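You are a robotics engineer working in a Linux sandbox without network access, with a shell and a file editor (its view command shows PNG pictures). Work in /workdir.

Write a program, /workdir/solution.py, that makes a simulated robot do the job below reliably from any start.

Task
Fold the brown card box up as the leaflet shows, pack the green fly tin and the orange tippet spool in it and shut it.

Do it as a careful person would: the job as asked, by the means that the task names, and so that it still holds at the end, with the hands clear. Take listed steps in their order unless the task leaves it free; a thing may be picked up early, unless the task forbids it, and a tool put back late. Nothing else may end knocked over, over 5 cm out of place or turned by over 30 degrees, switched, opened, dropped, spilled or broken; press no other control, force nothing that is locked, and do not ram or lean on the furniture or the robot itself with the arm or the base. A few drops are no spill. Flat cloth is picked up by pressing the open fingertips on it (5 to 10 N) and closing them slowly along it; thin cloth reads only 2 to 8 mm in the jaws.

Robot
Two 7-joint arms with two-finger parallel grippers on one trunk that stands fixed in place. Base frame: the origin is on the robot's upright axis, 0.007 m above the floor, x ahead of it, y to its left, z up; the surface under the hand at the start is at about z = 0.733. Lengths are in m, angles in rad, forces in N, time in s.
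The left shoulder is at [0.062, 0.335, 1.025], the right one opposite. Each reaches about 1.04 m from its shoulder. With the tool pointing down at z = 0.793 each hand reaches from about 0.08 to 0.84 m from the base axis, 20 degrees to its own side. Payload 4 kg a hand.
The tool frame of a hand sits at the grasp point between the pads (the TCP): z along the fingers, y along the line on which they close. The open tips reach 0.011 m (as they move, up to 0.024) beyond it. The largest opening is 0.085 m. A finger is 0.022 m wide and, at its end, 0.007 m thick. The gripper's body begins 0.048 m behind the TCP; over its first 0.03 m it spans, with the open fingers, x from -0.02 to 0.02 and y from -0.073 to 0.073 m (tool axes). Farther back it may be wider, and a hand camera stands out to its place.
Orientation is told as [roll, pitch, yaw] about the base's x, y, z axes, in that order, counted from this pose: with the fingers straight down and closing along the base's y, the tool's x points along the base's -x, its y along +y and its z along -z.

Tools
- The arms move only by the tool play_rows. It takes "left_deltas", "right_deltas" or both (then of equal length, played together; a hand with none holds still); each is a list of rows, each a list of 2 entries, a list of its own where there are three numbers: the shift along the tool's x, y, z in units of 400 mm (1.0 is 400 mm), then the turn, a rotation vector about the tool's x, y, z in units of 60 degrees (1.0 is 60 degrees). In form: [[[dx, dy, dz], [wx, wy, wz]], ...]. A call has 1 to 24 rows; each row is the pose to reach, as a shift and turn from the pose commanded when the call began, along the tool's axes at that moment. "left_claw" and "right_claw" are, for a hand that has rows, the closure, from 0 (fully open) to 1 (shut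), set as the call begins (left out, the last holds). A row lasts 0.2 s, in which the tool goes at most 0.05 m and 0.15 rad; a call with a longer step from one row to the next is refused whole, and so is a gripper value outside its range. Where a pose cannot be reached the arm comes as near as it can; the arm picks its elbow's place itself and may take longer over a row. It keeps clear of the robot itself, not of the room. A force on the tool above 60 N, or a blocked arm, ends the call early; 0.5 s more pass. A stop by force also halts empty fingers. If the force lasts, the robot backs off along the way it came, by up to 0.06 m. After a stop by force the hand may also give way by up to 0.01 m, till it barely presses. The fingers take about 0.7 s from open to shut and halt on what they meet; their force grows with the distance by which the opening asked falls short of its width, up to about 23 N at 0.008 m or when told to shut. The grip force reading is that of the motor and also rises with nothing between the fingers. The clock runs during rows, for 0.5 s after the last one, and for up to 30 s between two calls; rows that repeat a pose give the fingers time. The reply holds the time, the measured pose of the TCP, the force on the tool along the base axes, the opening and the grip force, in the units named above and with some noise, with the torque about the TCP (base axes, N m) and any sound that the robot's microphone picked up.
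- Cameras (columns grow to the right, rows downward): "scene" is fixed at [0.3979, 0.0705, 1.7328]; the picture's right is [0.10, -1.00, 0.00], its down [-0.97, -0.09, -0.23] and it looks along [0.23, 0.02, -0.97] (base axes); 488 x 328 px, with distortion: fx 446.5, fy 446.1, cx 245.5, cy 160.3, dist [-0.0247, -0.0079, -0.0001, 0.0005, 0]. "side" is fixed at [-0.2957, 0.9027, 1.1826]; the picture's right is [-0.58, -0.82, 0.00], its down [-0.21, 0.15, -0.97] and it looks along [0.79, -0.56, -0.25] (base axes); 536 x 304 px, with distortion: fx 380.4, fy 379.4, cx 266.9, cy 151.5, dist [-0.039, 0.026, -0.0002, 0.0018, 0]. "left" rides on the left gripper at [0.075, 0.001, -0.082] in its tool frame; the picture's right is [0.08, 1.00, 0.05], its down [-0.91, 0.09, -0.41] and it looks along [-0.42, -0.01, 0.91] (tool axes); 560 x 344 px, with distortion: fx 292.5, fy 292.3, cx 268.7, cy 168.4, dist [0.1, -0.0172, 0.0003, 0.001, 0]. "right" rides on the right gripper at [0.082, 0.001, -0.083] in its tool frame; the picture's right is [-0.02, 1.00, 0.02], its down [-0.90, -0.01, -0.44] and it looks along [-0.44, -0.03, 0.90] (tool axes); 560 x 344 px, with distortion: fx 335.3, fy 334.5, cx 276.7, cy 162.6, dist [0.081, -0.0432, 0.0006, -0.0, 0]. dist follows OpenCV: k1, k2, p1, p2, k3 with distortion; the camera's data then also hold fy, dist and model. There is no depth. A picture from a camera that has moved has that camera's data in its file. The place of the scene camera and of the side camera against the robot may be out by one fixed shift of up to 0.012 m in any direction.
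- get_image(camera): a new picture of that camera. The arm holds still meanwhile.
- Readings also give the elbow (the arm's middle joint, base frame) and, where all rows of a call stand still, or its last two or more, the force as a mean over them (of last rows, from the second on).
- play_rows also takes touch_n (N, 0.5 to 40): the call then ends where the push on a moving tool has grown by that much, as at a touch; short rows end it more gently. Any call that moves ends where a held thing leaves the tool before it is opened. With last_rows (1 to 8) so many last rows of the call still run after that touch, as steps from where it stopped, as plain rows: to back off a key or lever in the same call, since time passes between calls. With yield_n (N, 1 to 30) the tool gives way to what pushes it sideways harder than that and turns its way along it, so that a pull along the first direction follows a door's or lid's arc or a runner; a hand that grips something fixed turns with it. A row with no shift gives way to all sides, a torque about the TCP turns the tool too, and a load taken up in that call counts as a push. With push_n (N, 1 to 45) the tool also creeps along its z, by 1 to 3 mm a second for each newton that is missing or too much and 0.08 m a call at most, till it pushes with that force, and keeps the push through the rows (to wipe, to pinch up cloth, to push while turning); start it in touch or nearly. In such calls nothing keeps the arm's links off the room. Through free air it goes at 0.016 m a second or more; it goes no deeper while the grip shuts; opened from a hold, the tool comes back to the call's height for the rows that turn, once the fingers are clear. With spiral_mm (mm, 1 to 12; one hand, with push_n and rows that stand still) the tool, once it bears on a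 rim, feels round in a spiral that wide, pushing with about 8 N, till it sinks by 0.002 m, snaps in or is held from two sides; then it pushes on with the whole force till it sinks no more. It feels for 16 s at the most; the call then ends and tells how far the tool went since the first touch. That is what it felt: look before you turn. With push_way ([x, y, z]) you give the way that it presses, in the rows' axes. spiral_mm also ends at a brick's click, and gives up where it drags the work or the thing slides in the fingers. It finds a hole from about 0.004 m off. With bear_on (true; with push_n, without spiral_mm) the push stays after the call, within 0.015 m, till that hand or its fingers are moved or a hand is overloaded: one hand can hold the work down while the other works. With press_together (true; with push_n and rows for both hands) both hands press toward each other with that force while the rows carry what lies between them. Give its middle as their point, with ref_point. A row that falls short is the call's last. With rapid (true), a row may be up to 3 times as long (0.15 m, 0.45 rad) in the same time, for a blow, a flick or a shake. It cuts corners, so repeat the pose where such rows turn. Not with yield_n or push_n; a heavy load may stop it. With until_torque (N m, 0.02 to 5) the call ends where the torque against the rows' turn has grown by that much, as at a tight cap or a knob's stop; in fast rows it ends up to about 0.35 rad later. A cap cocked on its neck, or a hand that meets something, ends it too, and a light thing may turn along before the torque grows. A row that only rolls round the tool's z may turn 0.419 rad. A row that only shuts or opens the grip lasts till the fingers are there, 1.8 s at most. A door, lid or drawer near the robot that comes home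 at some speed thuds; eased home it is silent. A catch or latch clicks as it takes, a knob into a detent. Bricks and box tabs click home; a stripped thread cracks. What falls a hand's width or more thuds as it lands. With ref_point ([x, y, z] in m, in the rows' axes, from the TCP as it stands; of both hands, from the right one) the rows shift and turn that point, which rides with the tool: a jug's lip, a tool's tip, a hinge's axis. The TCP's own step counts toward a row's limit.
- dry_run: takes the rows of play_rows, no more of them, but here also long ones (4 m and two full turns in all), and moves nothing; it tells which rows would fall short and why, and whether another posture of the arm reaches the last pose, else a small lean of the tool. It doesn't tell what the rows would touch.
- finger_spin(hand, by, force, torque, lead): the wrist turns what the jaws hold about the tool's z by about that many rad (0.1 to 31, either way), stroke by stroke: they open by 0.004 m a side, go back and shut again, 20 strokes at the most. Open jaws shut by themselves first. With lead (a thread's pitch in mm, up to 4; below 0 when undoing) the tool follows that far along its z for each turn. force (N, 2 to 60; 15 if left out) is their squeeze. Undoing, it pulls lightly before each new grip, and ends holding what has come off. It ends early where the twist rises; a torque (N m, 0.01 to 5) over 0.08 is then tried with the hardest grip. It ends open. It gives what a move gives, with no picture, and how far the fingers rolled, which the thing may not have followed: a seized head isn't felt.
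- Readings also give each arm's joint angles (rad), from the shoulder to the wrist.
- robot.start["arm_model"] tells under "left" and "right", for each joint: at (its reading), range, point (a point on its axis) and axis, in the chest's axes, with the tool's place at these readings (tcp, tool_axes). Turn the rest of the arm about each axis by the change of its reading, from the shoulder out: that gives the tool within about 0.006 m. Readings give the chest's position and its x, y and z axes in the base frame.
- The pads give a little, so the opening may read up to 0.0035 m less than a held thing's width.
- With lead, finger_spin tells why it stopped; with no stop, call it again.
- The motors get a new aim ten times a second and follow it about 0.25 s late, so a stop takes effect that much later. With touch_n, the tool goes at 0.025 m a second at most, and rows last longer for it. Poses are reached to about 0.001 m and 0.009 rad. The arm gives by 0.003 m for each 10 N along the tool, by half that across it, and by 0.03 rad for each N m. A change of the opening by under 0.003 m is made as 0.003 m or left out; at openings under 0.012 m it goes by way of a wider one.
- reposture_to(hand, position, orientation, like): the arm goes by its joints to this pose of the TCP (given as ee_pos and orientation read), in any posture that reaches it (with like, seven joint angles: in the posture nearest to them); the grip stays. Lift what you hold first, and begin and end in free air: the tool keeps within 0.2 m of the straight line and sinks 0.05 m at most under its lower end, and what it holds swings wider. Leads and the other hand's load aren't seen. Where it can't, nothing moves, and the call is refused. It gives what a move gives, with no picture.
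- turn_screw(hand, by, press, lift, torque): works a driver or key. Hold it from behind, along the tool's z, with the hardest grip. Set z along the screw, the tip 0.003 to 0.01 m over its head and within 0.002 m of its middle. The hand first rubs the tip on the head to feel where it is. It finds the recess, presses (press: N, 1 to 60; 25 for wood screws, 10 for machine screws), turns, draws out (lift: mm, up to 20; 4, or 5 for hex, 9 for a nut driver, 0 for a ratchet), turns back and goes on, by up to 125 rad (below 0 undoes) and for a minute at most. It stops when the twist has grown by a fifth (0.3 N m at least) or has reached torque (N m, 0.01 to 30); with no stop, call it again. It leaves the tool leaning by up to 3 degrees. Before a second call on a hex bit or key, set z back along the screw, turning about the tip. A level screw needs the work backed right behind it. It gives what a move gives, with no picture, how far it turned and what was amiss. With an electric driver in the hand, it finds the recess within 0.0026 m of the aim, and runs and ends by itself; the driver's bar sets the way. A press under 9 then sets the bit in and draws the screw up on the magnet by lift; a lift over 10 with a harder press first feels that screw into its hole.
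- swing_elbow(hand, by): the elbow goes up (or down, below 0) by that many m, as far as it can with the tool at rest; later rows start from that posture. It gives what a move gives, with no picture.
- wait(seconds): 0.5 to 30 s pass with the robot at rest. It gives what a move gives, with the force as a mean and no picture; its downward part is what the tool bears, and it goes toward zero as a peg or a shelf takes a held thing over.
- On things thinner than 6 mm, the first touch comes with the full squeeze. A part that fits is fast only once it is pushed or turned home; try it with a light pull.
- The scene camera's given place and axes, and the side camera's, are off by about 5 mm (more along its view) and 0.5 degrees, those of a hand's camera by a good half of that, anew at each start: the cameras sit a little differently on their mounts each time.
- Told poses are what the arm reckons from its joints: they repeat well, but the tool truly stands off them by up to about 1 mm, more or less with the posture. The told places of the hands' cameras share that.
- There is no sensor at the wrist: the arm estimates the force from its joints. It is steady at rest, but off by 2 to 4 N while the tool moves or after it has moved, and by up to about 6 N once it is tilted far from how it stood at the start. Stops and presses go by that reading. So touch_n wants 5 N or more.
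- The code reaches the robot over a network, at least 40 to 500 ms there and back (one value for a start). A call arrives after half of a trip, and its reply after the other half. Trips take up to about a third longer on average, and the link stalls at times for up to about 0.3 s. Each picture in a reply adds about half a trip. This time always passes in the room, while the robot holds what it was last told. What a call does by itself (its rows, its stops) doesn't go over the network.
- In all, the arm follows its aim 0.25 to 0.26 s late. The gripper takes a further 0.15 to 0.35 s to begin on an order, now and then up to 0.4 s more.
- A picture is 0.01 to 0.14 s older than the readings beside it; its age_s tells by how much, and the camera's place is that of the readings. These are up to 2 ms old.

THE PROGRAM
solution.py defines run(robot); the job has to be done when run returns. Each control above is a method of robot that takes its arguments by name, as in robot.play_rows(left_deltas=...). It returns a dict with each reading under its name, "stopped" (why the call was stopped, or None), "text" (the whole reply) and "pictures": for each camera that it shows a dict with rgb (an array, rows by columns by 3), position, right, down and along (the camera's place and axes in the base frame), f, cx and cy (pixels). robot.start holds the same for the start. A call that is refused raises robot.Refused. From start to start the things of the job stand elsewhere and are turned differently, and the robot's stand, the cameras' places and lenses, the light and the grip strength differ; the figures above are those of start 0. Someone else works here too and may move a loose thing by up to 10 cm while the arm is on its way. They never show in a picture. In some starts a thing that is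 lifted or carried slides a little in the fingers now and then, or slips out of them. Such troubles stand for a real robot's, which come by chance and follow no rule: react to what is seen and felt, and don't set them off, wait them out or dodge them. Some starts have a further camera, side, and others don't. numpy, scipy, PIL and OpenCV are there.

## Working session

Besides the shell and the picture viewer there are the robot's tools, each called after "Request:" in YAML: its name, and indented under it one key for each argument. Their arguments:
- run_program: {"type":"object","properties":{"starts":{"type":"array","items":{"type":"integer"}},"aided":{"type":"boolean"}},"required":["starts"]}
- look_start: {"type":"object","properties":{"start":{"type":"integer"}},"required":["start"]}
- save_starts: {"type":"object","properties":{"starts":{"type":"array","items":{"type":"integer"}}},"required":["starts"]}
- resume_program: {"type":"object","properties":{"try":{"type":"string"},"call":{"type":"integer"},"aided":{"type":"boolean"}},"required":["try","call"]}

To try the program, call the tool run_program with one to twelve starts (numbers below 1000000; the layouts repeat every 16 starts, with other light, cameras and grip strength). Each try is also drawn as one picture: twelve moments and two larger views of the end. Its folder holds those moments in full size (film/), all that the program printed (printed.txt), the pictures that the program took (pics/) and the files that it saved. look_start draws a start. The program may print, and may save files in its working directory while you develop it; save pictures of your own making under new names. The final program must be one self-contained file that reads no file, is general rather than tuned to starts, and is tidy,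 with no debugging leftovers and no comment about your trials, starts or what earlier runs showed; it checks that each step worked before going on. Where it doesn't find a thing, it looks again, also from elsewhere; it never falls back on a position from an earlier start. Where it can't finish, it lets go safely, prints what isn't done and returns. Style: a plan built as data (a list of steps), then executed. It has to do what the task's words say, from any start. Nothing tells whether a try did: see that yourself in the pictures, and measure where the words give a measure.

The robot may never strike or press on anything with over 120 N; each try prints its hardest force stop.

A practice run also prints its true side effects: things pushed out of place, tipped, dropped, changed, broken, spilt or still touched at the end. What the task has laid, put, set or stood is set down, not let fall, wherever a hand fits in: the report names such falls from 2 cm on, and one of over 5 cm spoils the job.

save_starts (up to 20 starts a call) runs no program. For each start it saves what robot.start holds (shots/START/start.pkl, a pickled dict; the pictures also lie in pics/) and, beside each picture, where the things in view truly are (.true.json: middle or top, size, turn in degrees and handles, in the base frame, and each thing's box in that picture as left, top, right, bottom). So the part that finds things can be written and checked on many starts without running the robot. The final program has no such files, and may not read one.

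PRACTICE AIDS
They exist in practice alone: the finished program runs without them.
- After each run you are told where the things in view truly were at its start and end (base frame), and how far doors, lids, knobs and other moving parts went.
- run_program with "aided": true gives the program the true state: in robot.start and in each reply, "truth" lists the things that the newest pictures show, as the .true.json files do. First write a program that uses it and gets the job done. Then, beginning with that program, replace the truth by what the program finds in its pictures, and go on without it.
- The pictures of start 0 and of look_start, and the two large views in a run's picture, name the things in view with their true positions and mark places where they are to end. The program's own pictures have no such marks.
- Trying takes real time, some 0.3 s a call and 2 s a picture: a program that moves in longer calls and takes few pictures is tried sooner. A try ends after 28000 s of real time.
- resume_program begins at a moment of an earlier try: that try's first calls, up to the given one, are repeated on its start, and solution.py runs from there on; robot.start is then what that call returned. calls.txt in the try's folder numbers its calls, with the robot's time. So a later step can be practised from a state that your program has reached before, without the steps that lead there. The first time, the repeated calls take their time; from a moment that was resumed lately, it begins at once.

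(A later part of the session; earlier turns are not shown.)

View /workdir/runs/042_start10/film.png

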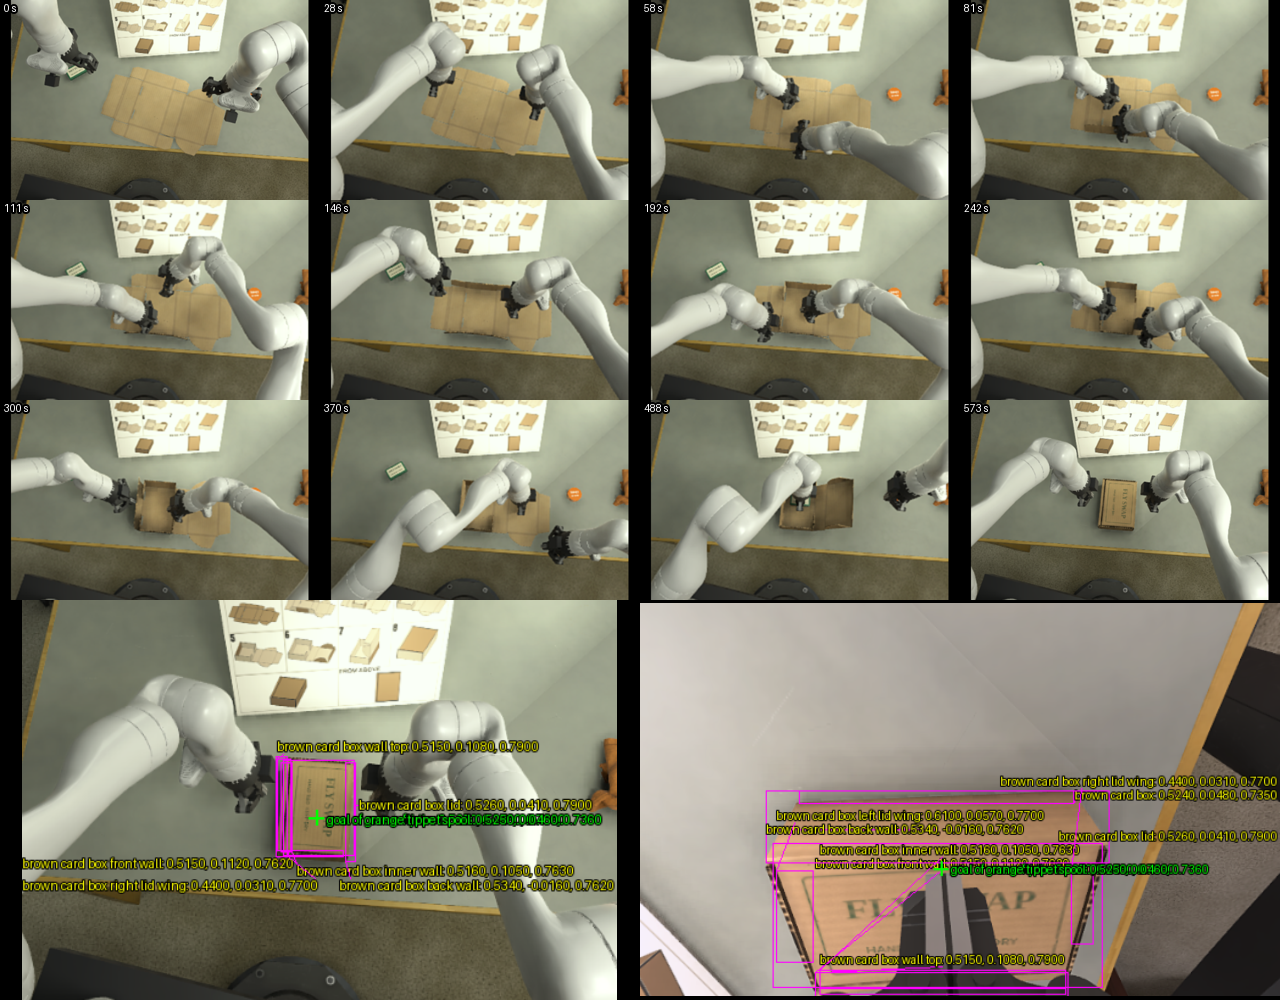

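```bash
cd /workdir; cp -r s2 s2_042; sed -n '/== 1/,$p' runs/042_start0/log.txt | cut -c1-170 | tail -n +14; for d in 1 10 15; do echo $d; grep -E '^==|HITCH|FAIL|!!|real' runs/042_start$d/log.txt | cut -c1-120 | tr '\n' ';'; echo; done
```

```text
#28 59s draw_blank: F[-2.6 -142.2 6.8]f[-0 -4 14] B[-7.6 195.0 7.0]f[-3 -6 7] box[-13.1 -22.9 0.0 4.7] 
#29 59s draw_blank: F[-2.6 -141.1 6.8]f[-1 -3 14] B[-3.6 200.5 6.8]f[-6 -7 9] box[-12.8 -21.6 0.0 4.6] 
#30 60s draw_blank: F[-1.3 -139.5 6.8]f[-4 -2 12] B[1.9 206.8 7.1]f[-4 -6 9] box[-11.2 -20.0 0.0 4.4] 
#31 61s let_go: F[-1.0 -139.6 16.8]f[-1 -1 0] B[2.3 206.6 16.8]f[-1 -0 -2] 
#32 63s stand_back: F[0.5 -100.0 120.4]f[1 -0 -1] B[0.2 180.0 120.5]f[-2 1 -0] 
   seen-true [12.1 18.8 -0.0 -4.5]
#35 68s draw_blank: F[17.3 -142.2 6.8]f[2 -1 11] B[-29.9 199.0 6.4]f[1 0 11] box[-2.1 -3.8 0.0 7.5] 
#36 71s draw_blank: F[1.6 -139.3 6.8]f[4 -1 12] B[-5.6 205.4 6.4]f[-7 -0 8] box[-1.4 0.2 0.0 2.4] 
#37 72s draw_blank: F[-1.9 -139.6 6.9]f[4 -0 12] B[1.8 205.3 6.8]f[-8 -2 8] 
#38 73s let_go: F[-1.7 -139.0 16.4]f[-1 0 -2] B[1.8 205.1 16.8]f[-1 -2 -0] box[-0.9 -0.5 0.0 1.0] 
#39 74s stand_back: F[0.3 -100.3 120.2]f[0 1 -3] B[0.1 179.7 120.1]f[-1 -1 -2] 
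   seen-true [0.9 0.4 -0.0 -1.0]
== 2 near side up (call 41)
#42 77s hold: F[-45.5 -4.7 6.7]f[3 -2 15] 
#43 79s bear: F[-46.4 -4.4 6.6]f[7 -5 27] box[-0.9 1.0 0.0 -0.0] 
#44 81s hook: B[98.8 1.8 8.1]f[1 1 5]w73 
#45 83s hook: B[117.6 1.6 4.9]f[-1 -0 -1]w72 
#46 84s hook: F[-48.8 -3.6 6.6]f[4 -4 26] B[106.6 1.9 4.7]f[4 0 1]w73 box[-3.1 1.9 0.0 0.1] 
#47 86s bear: F[-48.7 -3.6 6.7]f[-9 1 22] B[105.3 1.5 3.6]f[11 0 0]w75 
#48 87s bear: B[104.8 1.4 3.1]f[15 2 2]w76 
#49 88s hook: F[-48.2 -4.3 7.4]f[-1 -1 4] B[103.4 1.6 13.5]f[-2 0 -1]w72 box[-7.5 2.1 0.0 -0.1] stopped in row 3 (right hand): the held thing left the tool; the commanded
HITCH near side up: stopped in row 3 (right hand): the held thing left the tool; the commanded pose is now the measu
#50 90s let_go: F[-60.6 -3.3 36.2]f[-1 -1 0] B[103.3 1.6 23.5]f[-1 -0 -1]w72 
#51 92s stand_back: F[-8.7 -99.1 135.0]f[-3 1 0] B[0.5 100.0 119.0]f[-1 -1 -1] 
   seen-true [7.6 -2.2 -0.0 0.2] NS=87/0
#54 96s hold: F[-58.9 -3.6 15.2]f[-2 0 1] box[-0.0 0.0 0.0 -0.0] 
HITCH near side up: the holding fingers are not on flat card
#55 97s let_go: F[-71.8 -1.8 44.2]f[-1 -1 0] B[8.1 98.2 128.7]f[-3 0 -2] 
#56 99s stand_back: F[-8.6 -98.9 135.5]f[0 -0 -0] B[0.1 100.0 119.1]f[-1 -0 -0] 
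   seen-true [-0.0 0.0 -0.0 -0.1] NS=87/0
#59 102s hold: F[-58.6 -3.3 15.9]f[-1 0 1] 
HITCH near side up: the holding fingers are not on flat card
#60 104s let_go: F[-71.0 -2.3 45.7]f[-2 0 1] B[0.5 100.2 129.2]f[-1 -2 -2] 
#61 106s stand_back: F[-9.1 -98.8 135.8]f[-1 0 0] B[0.3 99.5 119.1]f[-2 -0 -2] 
   seen-true [0.0 0.0 -0.0 0.0] NS=87/0
FAILED near side up
real 138
1
== 0 blank found (call 0);== 1 blank laid ready (call 15);== 2 near side up (call 22);== 3 far side up (call 50);== 4 far front ear in (call 79);== 5 near front ear in (call 105);== 6 far back ear in (call 118);== 7 near back ear in (call 131);== 8 front wall up (call 144);== 9 inner wall locked (call 171);   !! hands 7 mm apart at [-15 32 127] in call 188;== 10 far wing up (call 203);== 11 near wing up (call 223);== 12 flap up (call 244);== 13 back wall up (call 263);== 14 tin packed (call 281);== 15 tin moved up (call 299);== 16 spool packed (call 307);== 17 lid shut (call 324);real 1113;
10
== 0 blank found (call 0);== 1 blank laid ready (call 15);== 2 near side up (call 22);== 3 far side up (call 51);== 4 far front ear in (call 80);== 5 near front ear in (call 93);== 6 far back ear in (call 106);== 7 near back ear in (call 119);== 8 front wall up (call 132);== 9 inner wall locked (call 159);   !! hands 7 mm apart at [-16 39 125] in call 176;== 10 far wing up (call 191);== 11 near wing up (call 210);== 12 flap up (call 230);== 13 back wall up (call 249);== 14 tin packed (call 267);== 15 tin moved up (call 284);== 16 spool packed (call 292);== 17 lid shut (call 310);   !! hands 9 mm apart at [11 -26 85] in call 328;real 919;
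15
== 0 blank found (call 0);== 1 blank laid ready (call 15);== 2 near side up (call 42);== 3 far side up (call 70);== 4 far front ear in (call 98);== 5 near front ear in (call 111);== 6 far back ear in (call 124);== 7 near back ear in (call 137);== 8 front wall up (call 150);== 9 inner wall locked (call 177);   !! hands 6 mm apart at [-16 38 125] in call 194;   !! hands 8 mm apart at [-17 37 125] in call 231;   !! hands 5 mm apart at [-17 37 125] in call 232;   !! hands 8 mm apart at [-16 37 125] in call 269;   !! hands 5 mm apart at [-16 37 125] in call 270;FAILED inner wall locked;real 777;
```

```bash
cd /workdir && for d in 10 15; do sed -n '/== 2/,/== 3/p' runs/042_start$d/log.txt | cut -c1-150 | sed -n '4,28p'; done; sed -n '/== 3/,/== 4/p' runs/042_start1/log.txt | cut -c1-150 | sed -n '4,12p'; grep -n -i 'held thing' -B1 -A1 runs/042_start0/calls.txt | cut -c1-400
```

```text
#25 56s hook: B[99.5 1.1 7.7]f[-0 3 5]w73 
#26 57s hook: B[117.7 1.1 4.8]f[-0 2 0]w73 
#27 58s hook: B[113.7 0.7 3.3]f[11 2 2]w75 
#28 60s bear: F[-45.4 -4.5 7.7]f[-3 -4 27] B[113.5 0.7 3.1]f[15 2 4]w75 
#29 61s bear: F[-45.3 -4.5 7.8]f[-8 -2 25] 
#30 62s bear: 
#31 64s hook: F[-43.6 -4.3 7.7]f[-9 -3 25] B[107.0 1.4 21.2]f[11 1 -0]w74 NS=17 
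#32 65s hook: B[95.1 1.3 41.3]f[10 3 5]w74 NS=41 
#33 68s hook: F[-45.1 -4.1 7.5]f[9 -5 30] B[95.5 1.8 40.4]f[-1 2 -0]w82 box[-1.4 1.4 0.5 0.2] NS=17 
#34 69s lift_edge: B[121.8 1.0 18.2]f[-1 1 -1]w72 
#35 70s hook: B[121.5 1.7 8.5]f[-2 1 -1]w72 
#36 72s hook: B[105.5 1.5 8.4]f[4 3 0]w73 
#37 73s bear: F[-45.9 -4.5 7.6]f[-2 -2 27] B[104.3 1.3 7.4]f[11 2 3]w75 
#38 75s bear: F[-45.9 -4.5 7.7]f[-11 1 25] B[103.5 1.3 7.6]f[15 2 5]w76 
#39 76s hook: B[92.6 0.9 27.4]f[12 2 6]w76 NS=42 
#40 77s hook: B[71.3 1.6 38.8]f[2 2 -1]w73 NS=71 
#41 80s hook: F[-46.0 -4.5 7.4]f[9 -6 31] B[62.4 1.6 45.1]f[3 2 0]w72 NS=81 
#42 81s crease: B[63.0 -0.5 36.7]f[3 3 1]w31 NS=113 
#43 84s crease: B[44.9 1.2 34.6]f[3 0 5]w31 NS=137 NFE=-4 NBE=-4 
#44 84s crease: B[42.1 1.3 31.9]f[4 3 9]w31 NS=142 NFE=-12 NBE=-12 
#45 85s crease: NFE=-17 NBE=-17 
#46 93s crease: B[41.3 1.3 30.6]f[2 2 7]w31 NS=144 NFE=-21 NBE=-21 
#47 95s crease: B[101.9 1.4 74.4]f[-1 2 0]w30 NS=85 NFE=-8 NBE=-8 
#48 96s let_go: F[-45.1 -5.2 17.8]f[0 -0 -1] B[102.3 1.9 84.1]f[-1 2 0]w30 
#49 98s stand_back: F[-0.1 -99.3 119.3]f[0 -1 -1] B[-0.0 99.9 120.0]f[-1 1 0] 
#45 82s hook: B[99.4 1.3 7.6]f[1 1 4]w73 
#46 84s hook: B[117.3 1.4 5.1]f[1 -1 -2]w72 
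#47 85s hook: F[-47.3 -4.3 6.0]f[6 -3 27] B[106.2 1.8 5.0]f[4 -1 -0]w73 box[-2.6 1.0 -0.9 -0.1] 
#48 86s bear: F[-47.4 -4.3 6.1]f[-8 -0 22] B[105.0 1.6 4.0]f[12 1 3]w75 
#49 88s bear: B[104.7 1.5 3.5]f[14 2 3]w75 
#50 89s hook: B[101.7 1.4 20.5]f[14 1 0]w75 NS=18 
#51 90s hook: B[89.4 1.4 41.1]f[12 3 4]w75 NS=44 
#52 92s hook: F[-47.8 -4.2 5.9]f[5 -3 27] B[92.1 1.7 39.8]f[6 -0 -0]w74 NS=40 
#53 93s lift_edge: B[117.1 1.3 18.4]f[-0 -1 -1]w72 NS=19 
#54 94s hook: B[121.7 1.5 9.1]f[2 0 -2]w72 
#55 96s hook: B[104.2 1.7 8.5]f[4 -1 0]w73 
#56 97s bear: F[-46.0 -4.5 6.0]f[-9 -0 21] B[102.9 1.2 8.1]f[12 1 2]w75 
#57 98s bear: B[102.4 1.0 8.1]f[15 2 4]w76 
#58 100s hook: B[91.4 1.2 27.5]f[12 0 5]w75 NS=42 
#59 101s hook: B[71.9 1.1 39.5]f[4 -3 0]w73 NS=69 
#60 103s hook: F[-46.1 -4.5 5.9]f[6 -3 26] B[61.9 1.7 43.8]f[1 -1 -4]w73 NS=80 
#61 105s crease: B[62.2 -0.1 38.0]f[4 -0 -2]w31 box[-1.3 0.7 -0.9 -0.1] NS=111 
#62 107s crease: B[44.5 1.4 34.5]f[3 -1 3]w31 NS=136 NFE=-2 NBE=-2 
#63 108s crease: B[42.1 1.3 32.3]f[5 1 8]w31 NS=140 NFE=-9 NBE=-9 
#64 109s crease: NFE=-14 NBE=-14 
#65 116s crease: NS=142 
#66 118s crease: B[101.5 2.0 73.9]f[0 -0 -0]w30 NS=84 NFE=-1 NBE=-1 
#67 120s let_go: F[-45.5 -4.1 16.0]f[-1 -1 0] B[101.6 2.3 84.1]f[-0 0 -1]w30 
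#68 123s stand_back: F[0.4 -99.2 119.1]f[-1 -0 1] B[-0.1 101.0 120.5]f[-1 -0 -1] 
   seen-true [1.4 -0.4 0.9 -0.1] NS=87/84
#53 107s hook: B[-99.8 1.5 7.3]f[1 3 5]w72 
#54 110s hook: B[-117.7 1.6 5.1]f[3 3 4]w72 
#55 111s hook: B[-109.4 2.6 4.9]f[-8 1 0]w73 
#56 113s bear: F[44.8 -3.3 6.5]f[11 -4 31] B[-108.3 4.8 7.1]f[-12 1 0]w74 FS=3 
#57 114s bear: 
#58 115s hook: B[-102.8 5.3 26.3]f[-11 3 2]w74 box[0.4 2.0 -0.3 0.8] FS=24 
#59 117s hook: B[-90.6 5.2 44.3]f[-7 6 3]w73 FS=47 
#60 118s hook: F[45.0 -3.1 6.5]f[8 -4 30] B[-94.9 4.7 41.0]f[-3 5 1]w73 FS=41 
#61 120s lift_edge: B[-117.0 0.9 17.0]f[0 3 -0]w72 FS=21 
```

```bash
cd /workdir && sed -n '/== 8/,$p' runs/042_start15/log.txt | cut -c1-150 | sed -n '5,58p'; echo; sed -n '/== 9/,/== 10/p' runs/042_start10/log.txt | cut -c1-150 | sed -n '5,34p'
```

```text
#154 281s hook: F[0.4 -136.5 3.6]f[1 0 7]w61 box[-1.4 -1.1 -0.9 0.0] 
#155 283s hook: F[0.5 -154.9 1.4]f[-1 -1 2]w60 
#156 284s hook: F[0.7 -148.7 0.4]f[2 -8 3]w62 
#157 285s bear: F[0.5 -148.2 0.2]f[2 -12 2]w62 B[-1.1 -16.3 6.2]f[10 10 27] 
#158 287s hook: F[0.4 -144.7 19.6]f[2 -13 2]w62 WT=10 IW=10 
#159 288s hook: F[0.4 -132.5 39.0]f[0 -12 4]w62 WT=18 IW=26 
#160 289s hook: F[0.4 -123.8 46.8]f[2 -9 7]w62 B[-1.4 -16.2 6.3]f[8 7 26] IW=39 
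#161 291s raise_front: F[-0.2 -156.4 45.7]f[-1 1 1]w60 WT=4 IW=15 
#162 294s raise_front: F[-0.8 -143.2 26.3]f[1 -3 1]w60 
#163 295s raise_front: F[-0.4 -148.5 24.6]f[0 -2 2]w26 FW=3 WT=8 IW=20 
#164 296s raise_front: F[-0.2 -139.0 23.7]f[1 -4 2]w26 FW=5 
#165 297s grip_card: F[-1.0 -138.6 24.1]f[-0 -3 1]w3 FW=8 WT=12 IW=28 
#166 299s raise_front: F[-0.8 -131.6 40.7]f[-3 -2 -2]w3 FW=22 IW=24 
#167 300s raise_front: F[-1.0 -117.9 59.5]f[-3 -2 -3]w3 B[-1.3 -16.0 6.4]f[6 4 25] FW=41 WT=8 IW=18 
#168 301s raise_front: F[-1.0 -98.9 73.4]f[-3 -2 -4]w3 FW=61 WT=5 IW=12 
#169 303s raise_front: F[-0.8 -74.0 80.9]f[-4 -4 -6]w3 FW=83 WT=1 IW=3 
#170 307s raise_front: 
#171 309s raise_front: F[-0.7 -98.2 73.8]f[-3 1 -2]w3 FW=61 WT=5 IW=13 
#172 311s raise_front: F[-0.6 -98.8 76.2]f[-1 -0 0]w46 FW=50 
#173 312s raise_front: F[0.4 -112.1 125.6]f[-1 -1 -0]w46 FW=45 
#174 314s let_go: F[0.2 -111.9 135.0]f[-0 -0 0]w46 B[-1.0 -16.3 15.8]f[1 0 -3] 
#175 318s stand_back: F[0.0 -100.5 119.8]f[-0 -1 1] B[-0.2 99.9 119.6]f[1 0 0] 
   seen-true [1.4 1.4 0.9 -0.6] WT=10/5 IW=10/14
== 9 inner wall locked (call 177)
#178 320s roll_front: F[0.1 -198.8 115.3]f[-0 -0 1] box[0.0 0.0 -0.9 0.0] 
#179 322s hold: B[0.1 42.3 6.7]f[5 1 15] 
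#180 324s bear: B[-0.7 41.7 6.5]f[9 4 28] 
#181 326s roll_front: F[-0.1 -155.1 54.8]f[1 -0 2] box[-1.3 -1.1 -0.9 -0.2] 
#182 328s roll_front: F[0.1 -114.9 68.5]f[1 -2 0] FW=57 
#183 329s roll_front: F[0.0 -89.7 78.4]f[0 -3 -0] B[-1.3 40.6 6.2]f[8 3 27] FW=75 
#184 330s roll_front: F[-0.2 -66.3 77.2]f[-1 -4 2] FW=90 WT=8 IW=17 
#185 331s roll_front: F[-0.1 -49.0 72.4]f[1 -5 4] WT=24 IW=35 FFE=106 NFE=96 
#186 332s roll_front: F[0.2 -25.6 72.9]f[2 -3 3] WT=35 IW=37 
#187 333s roll_front: F[0.1 -28.5 68.9]f[1 1 7] box[-2.6 -1.9 -0.9 -0.2] FW=88 WT=42 IW=39 FFE=89 NFE=90 
#188 334s roll_front: F[-0.0 -29.7 62.0]f[2 1 9] FW=85 WT=53 IW=44 NFE=89 
#189 335s roll_front: F[-0.3 -30.2 49.7]f[1 2 8] FW=87 WT=50 IW=72 NS=84 
#190 336s roll_front: F[-1.0 -28.0 40.0]f[-1 2 8] B[-2.4 40.5 6.4]f[6 1 26] WT=48 IW=87 
#191 337s roll_front: F[-0.4 -28.4 30.5]f[-1 3 8] IW=98 
#192 338s bear: F[-0.7 -29.5 28.4]f[-2 2 5] B[-2.7 40.3 6.3]f[10 4 38] FW=89 IW=101 NS=86 
#193 339s roll_front: F[0.4 -26.2 13.7]f[0 3 4] IW=107 
   !! hands 6 mm apart at [-16 38 125] in call 194
#194 340s roll_front: F[0.8 -24.6 4.5]f[1 3 2] WT=45 
#195 341s roll_front: F[0.6 -31.0 3.3]f[-1 8 -3] B[-3.4 39.0 6.2]f[8 3 37] box[-4.0 -3.1 -0.9 -0.0] IW=113 
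#196 342s roll_front: F[1.1 -39.2 3.3]f[-0 8 -5] B[-3.8 38.2 6.3]f[7 -1 36] WT=48 IW=119 
#197 343s roll_front: F[1.4 -45.4 4.8]f[1 6 -3] B[-3.9 38.1 6.3]f[5 -4 34] FW=90 WT=52 IW=123 NS=87 
#198 344s roll_front: F[1.2 -49.6 5.4]f[-1 7 -4] box[-4.5 -4.3 0.1 0.0] WT=56 
#199 345s roll_front: F[1.3 -50.1 7.8]f[-1 13 -5] B[-3.9 38.0 6.7]f[3 -9 33] WT=58 BW=2 
#200 346s roll_front: F[1.5 -49.7 8.4]f[-1 15 -5] B[-4.0 38.0 6.9]f[3 -12 33] box[-4.7 -4.3 1.5 0.0] 
#201 348s roll_front: F[-0.2 -34.6 12.7]f[-0 0 0] B[-4.1 37.8 6.3]f[5 -1 28] box[-4.7 -4.3 -0.9 0.0] WT=48 IW=112 BW=0 
#202 349s roll_front: F[0.8 -34.6 72.3]f[-1 -0 -2] FW=52 WT=31 IW=70 NS=84 
#203 352s roll_front: F[0.4 -50.4 42.5]f[0 -2 1] box[-0.5 -0.3 -0.9 -0.0] FW=42 
#204 355s roll_front: 
#205 356s roll_front: F[-0.2 -50.2 70.8]f[-1 -1 -0] 
#206 359s roll_front: F[-47.9 -50.5 42.6]f[-0 1 2] IW=69 FFE=86 

#163 297s roll_front: F[0.8 -154.1 54.5]f[2 -1 -0] 
#164 298s roll_front: F[0.3 -115.2 68.5]f[1 -2 -1] FW=56 
#165 300s roll_front: F[-0.5 -89.8 78.9]f[2 -2 -1] box[-1.3 -0.6 0.5 0.3] FW=75 
#166 301s roll_front: F[-0.0 -66.1 76.8]f[3 -4 0] FW=90 WT=9 IW=15 FFE=90 
#167 302s roll_front: F[-0.5 -48.7 71.0]f[1 -8 2] FW=92 WT=30 IW=30 FFE=116 NFE=113 
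#168 303s roll_front: F[-0.2 -27.1 71.8]f[1 -6 3] B[-1.6 41.9 6.4]f[6 5 29] WT=41 FFE=113 NFE=111 
#169 304s roll_front: F[-0.1 -29.5 68.1]f[2 -0 4] FW=88 WT=52 FFE=92 NFE=92 
#170 305s roll_front: F[-0.0 -30.2 61.3]f[2 0 9] FW=86 WT=64 IW=35 
#171 306s roll_front: F[-0.3 -30.9 48.7]f[-0 1 6] WT=85 IW=40 FS=88 FFE=89 NS=88 NFE=89 
#172 307s roll_front: F[-0.2 -29.0 37.7]f[0 0 5] WT=89 IW=51 
#173 308s roll_front: F[0.2 -29.6 27.1]f[2 2 4] FW=89 WT=96 IW=54 FS=90 NS=90 
#174 309s bear: B[-2.1 41.5 6.3]f[8 6 38] 
#175 310s roll_front: F[0.3 -26.6 12.8]f[-0 1 1] IW=59 
   !! hands 7 mm apart at [-16 39 125] in call 176
#176 311s roll_front: F[1.0 -25.0 4.3]f[1 2 2] box[-2.6 -1.5 0.5 0.3] 
#177 312s roll_front: F[0.0 -30.7 4.1]f[0 7 -2] B[-3.3 39.7 6.4]f[7 4 37] box[-3.7 -3.0 0.5 0.3] IW=65 
#178 313s roll_front: F[0.3 -35.9 5.3]f[-0 11 -5] B[-3.9 37.4 6.5]f[5 -1 37] box[-3.7 -5.2 0.5 0.5] WT=87 IW=77 
#179 314s roll_front: F[0.2 -40.5 6.5]f[-0 12 -3] B[-4.0 37.2 6.5]f[5 -3 36] WT=79 IW=90 
#180 315s roll_front: F[0.4 -46.0 7.6]f[-2 11 -3] B[-4.0 37.1 6.5]f[3 -6 35] WT=71 IW=103 
#181 316s roll_front: F[0.3 -51.7 8.6]f[-1 11 -3] B[-4.1 36.9 6.6]f[2 -9 34] IW=109 
#182 317s roll_front: F[0.3 -51.7 9.0]f[-1 15 -5] 
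#183 318s roll_front: F[-0.2 -34.3 11.3]f[0 0 1] B[-4.3 37.0 6.6]f[3 1 28] WT=77 IW=102 
#184 320s roll_front: F[-0.1 -34.0 72.9]f[-0 -0 0] 
#185 323s roll_front: F[-0.1 -49.3 59.2]f[8 -5 30] box[0.2 -0.1 0.5 0.7] FW=90 WT=89 IW=91  heard: click, click
#186 326s roll_front: 
#187 327s roll_front: F[-0.0 -50.1 69.9]f[0 -1 -1] 
#188 328s let_go: F[-0.3 -50.5 79.4]f[1 -1 -1] B[-0.4 42.0 15.9]f[-1 1 -2] 
#189 331s stand_back: F[0.1 -100.2 120.5]f[1 -1 0] B[0.3 199.3 119.1]f[-1 0 -1] 
   seen-true [-0.2 0.2 -0.5 -0.7] FS=84/89 NS=84/89
== 10 far wing up (call 191)
```

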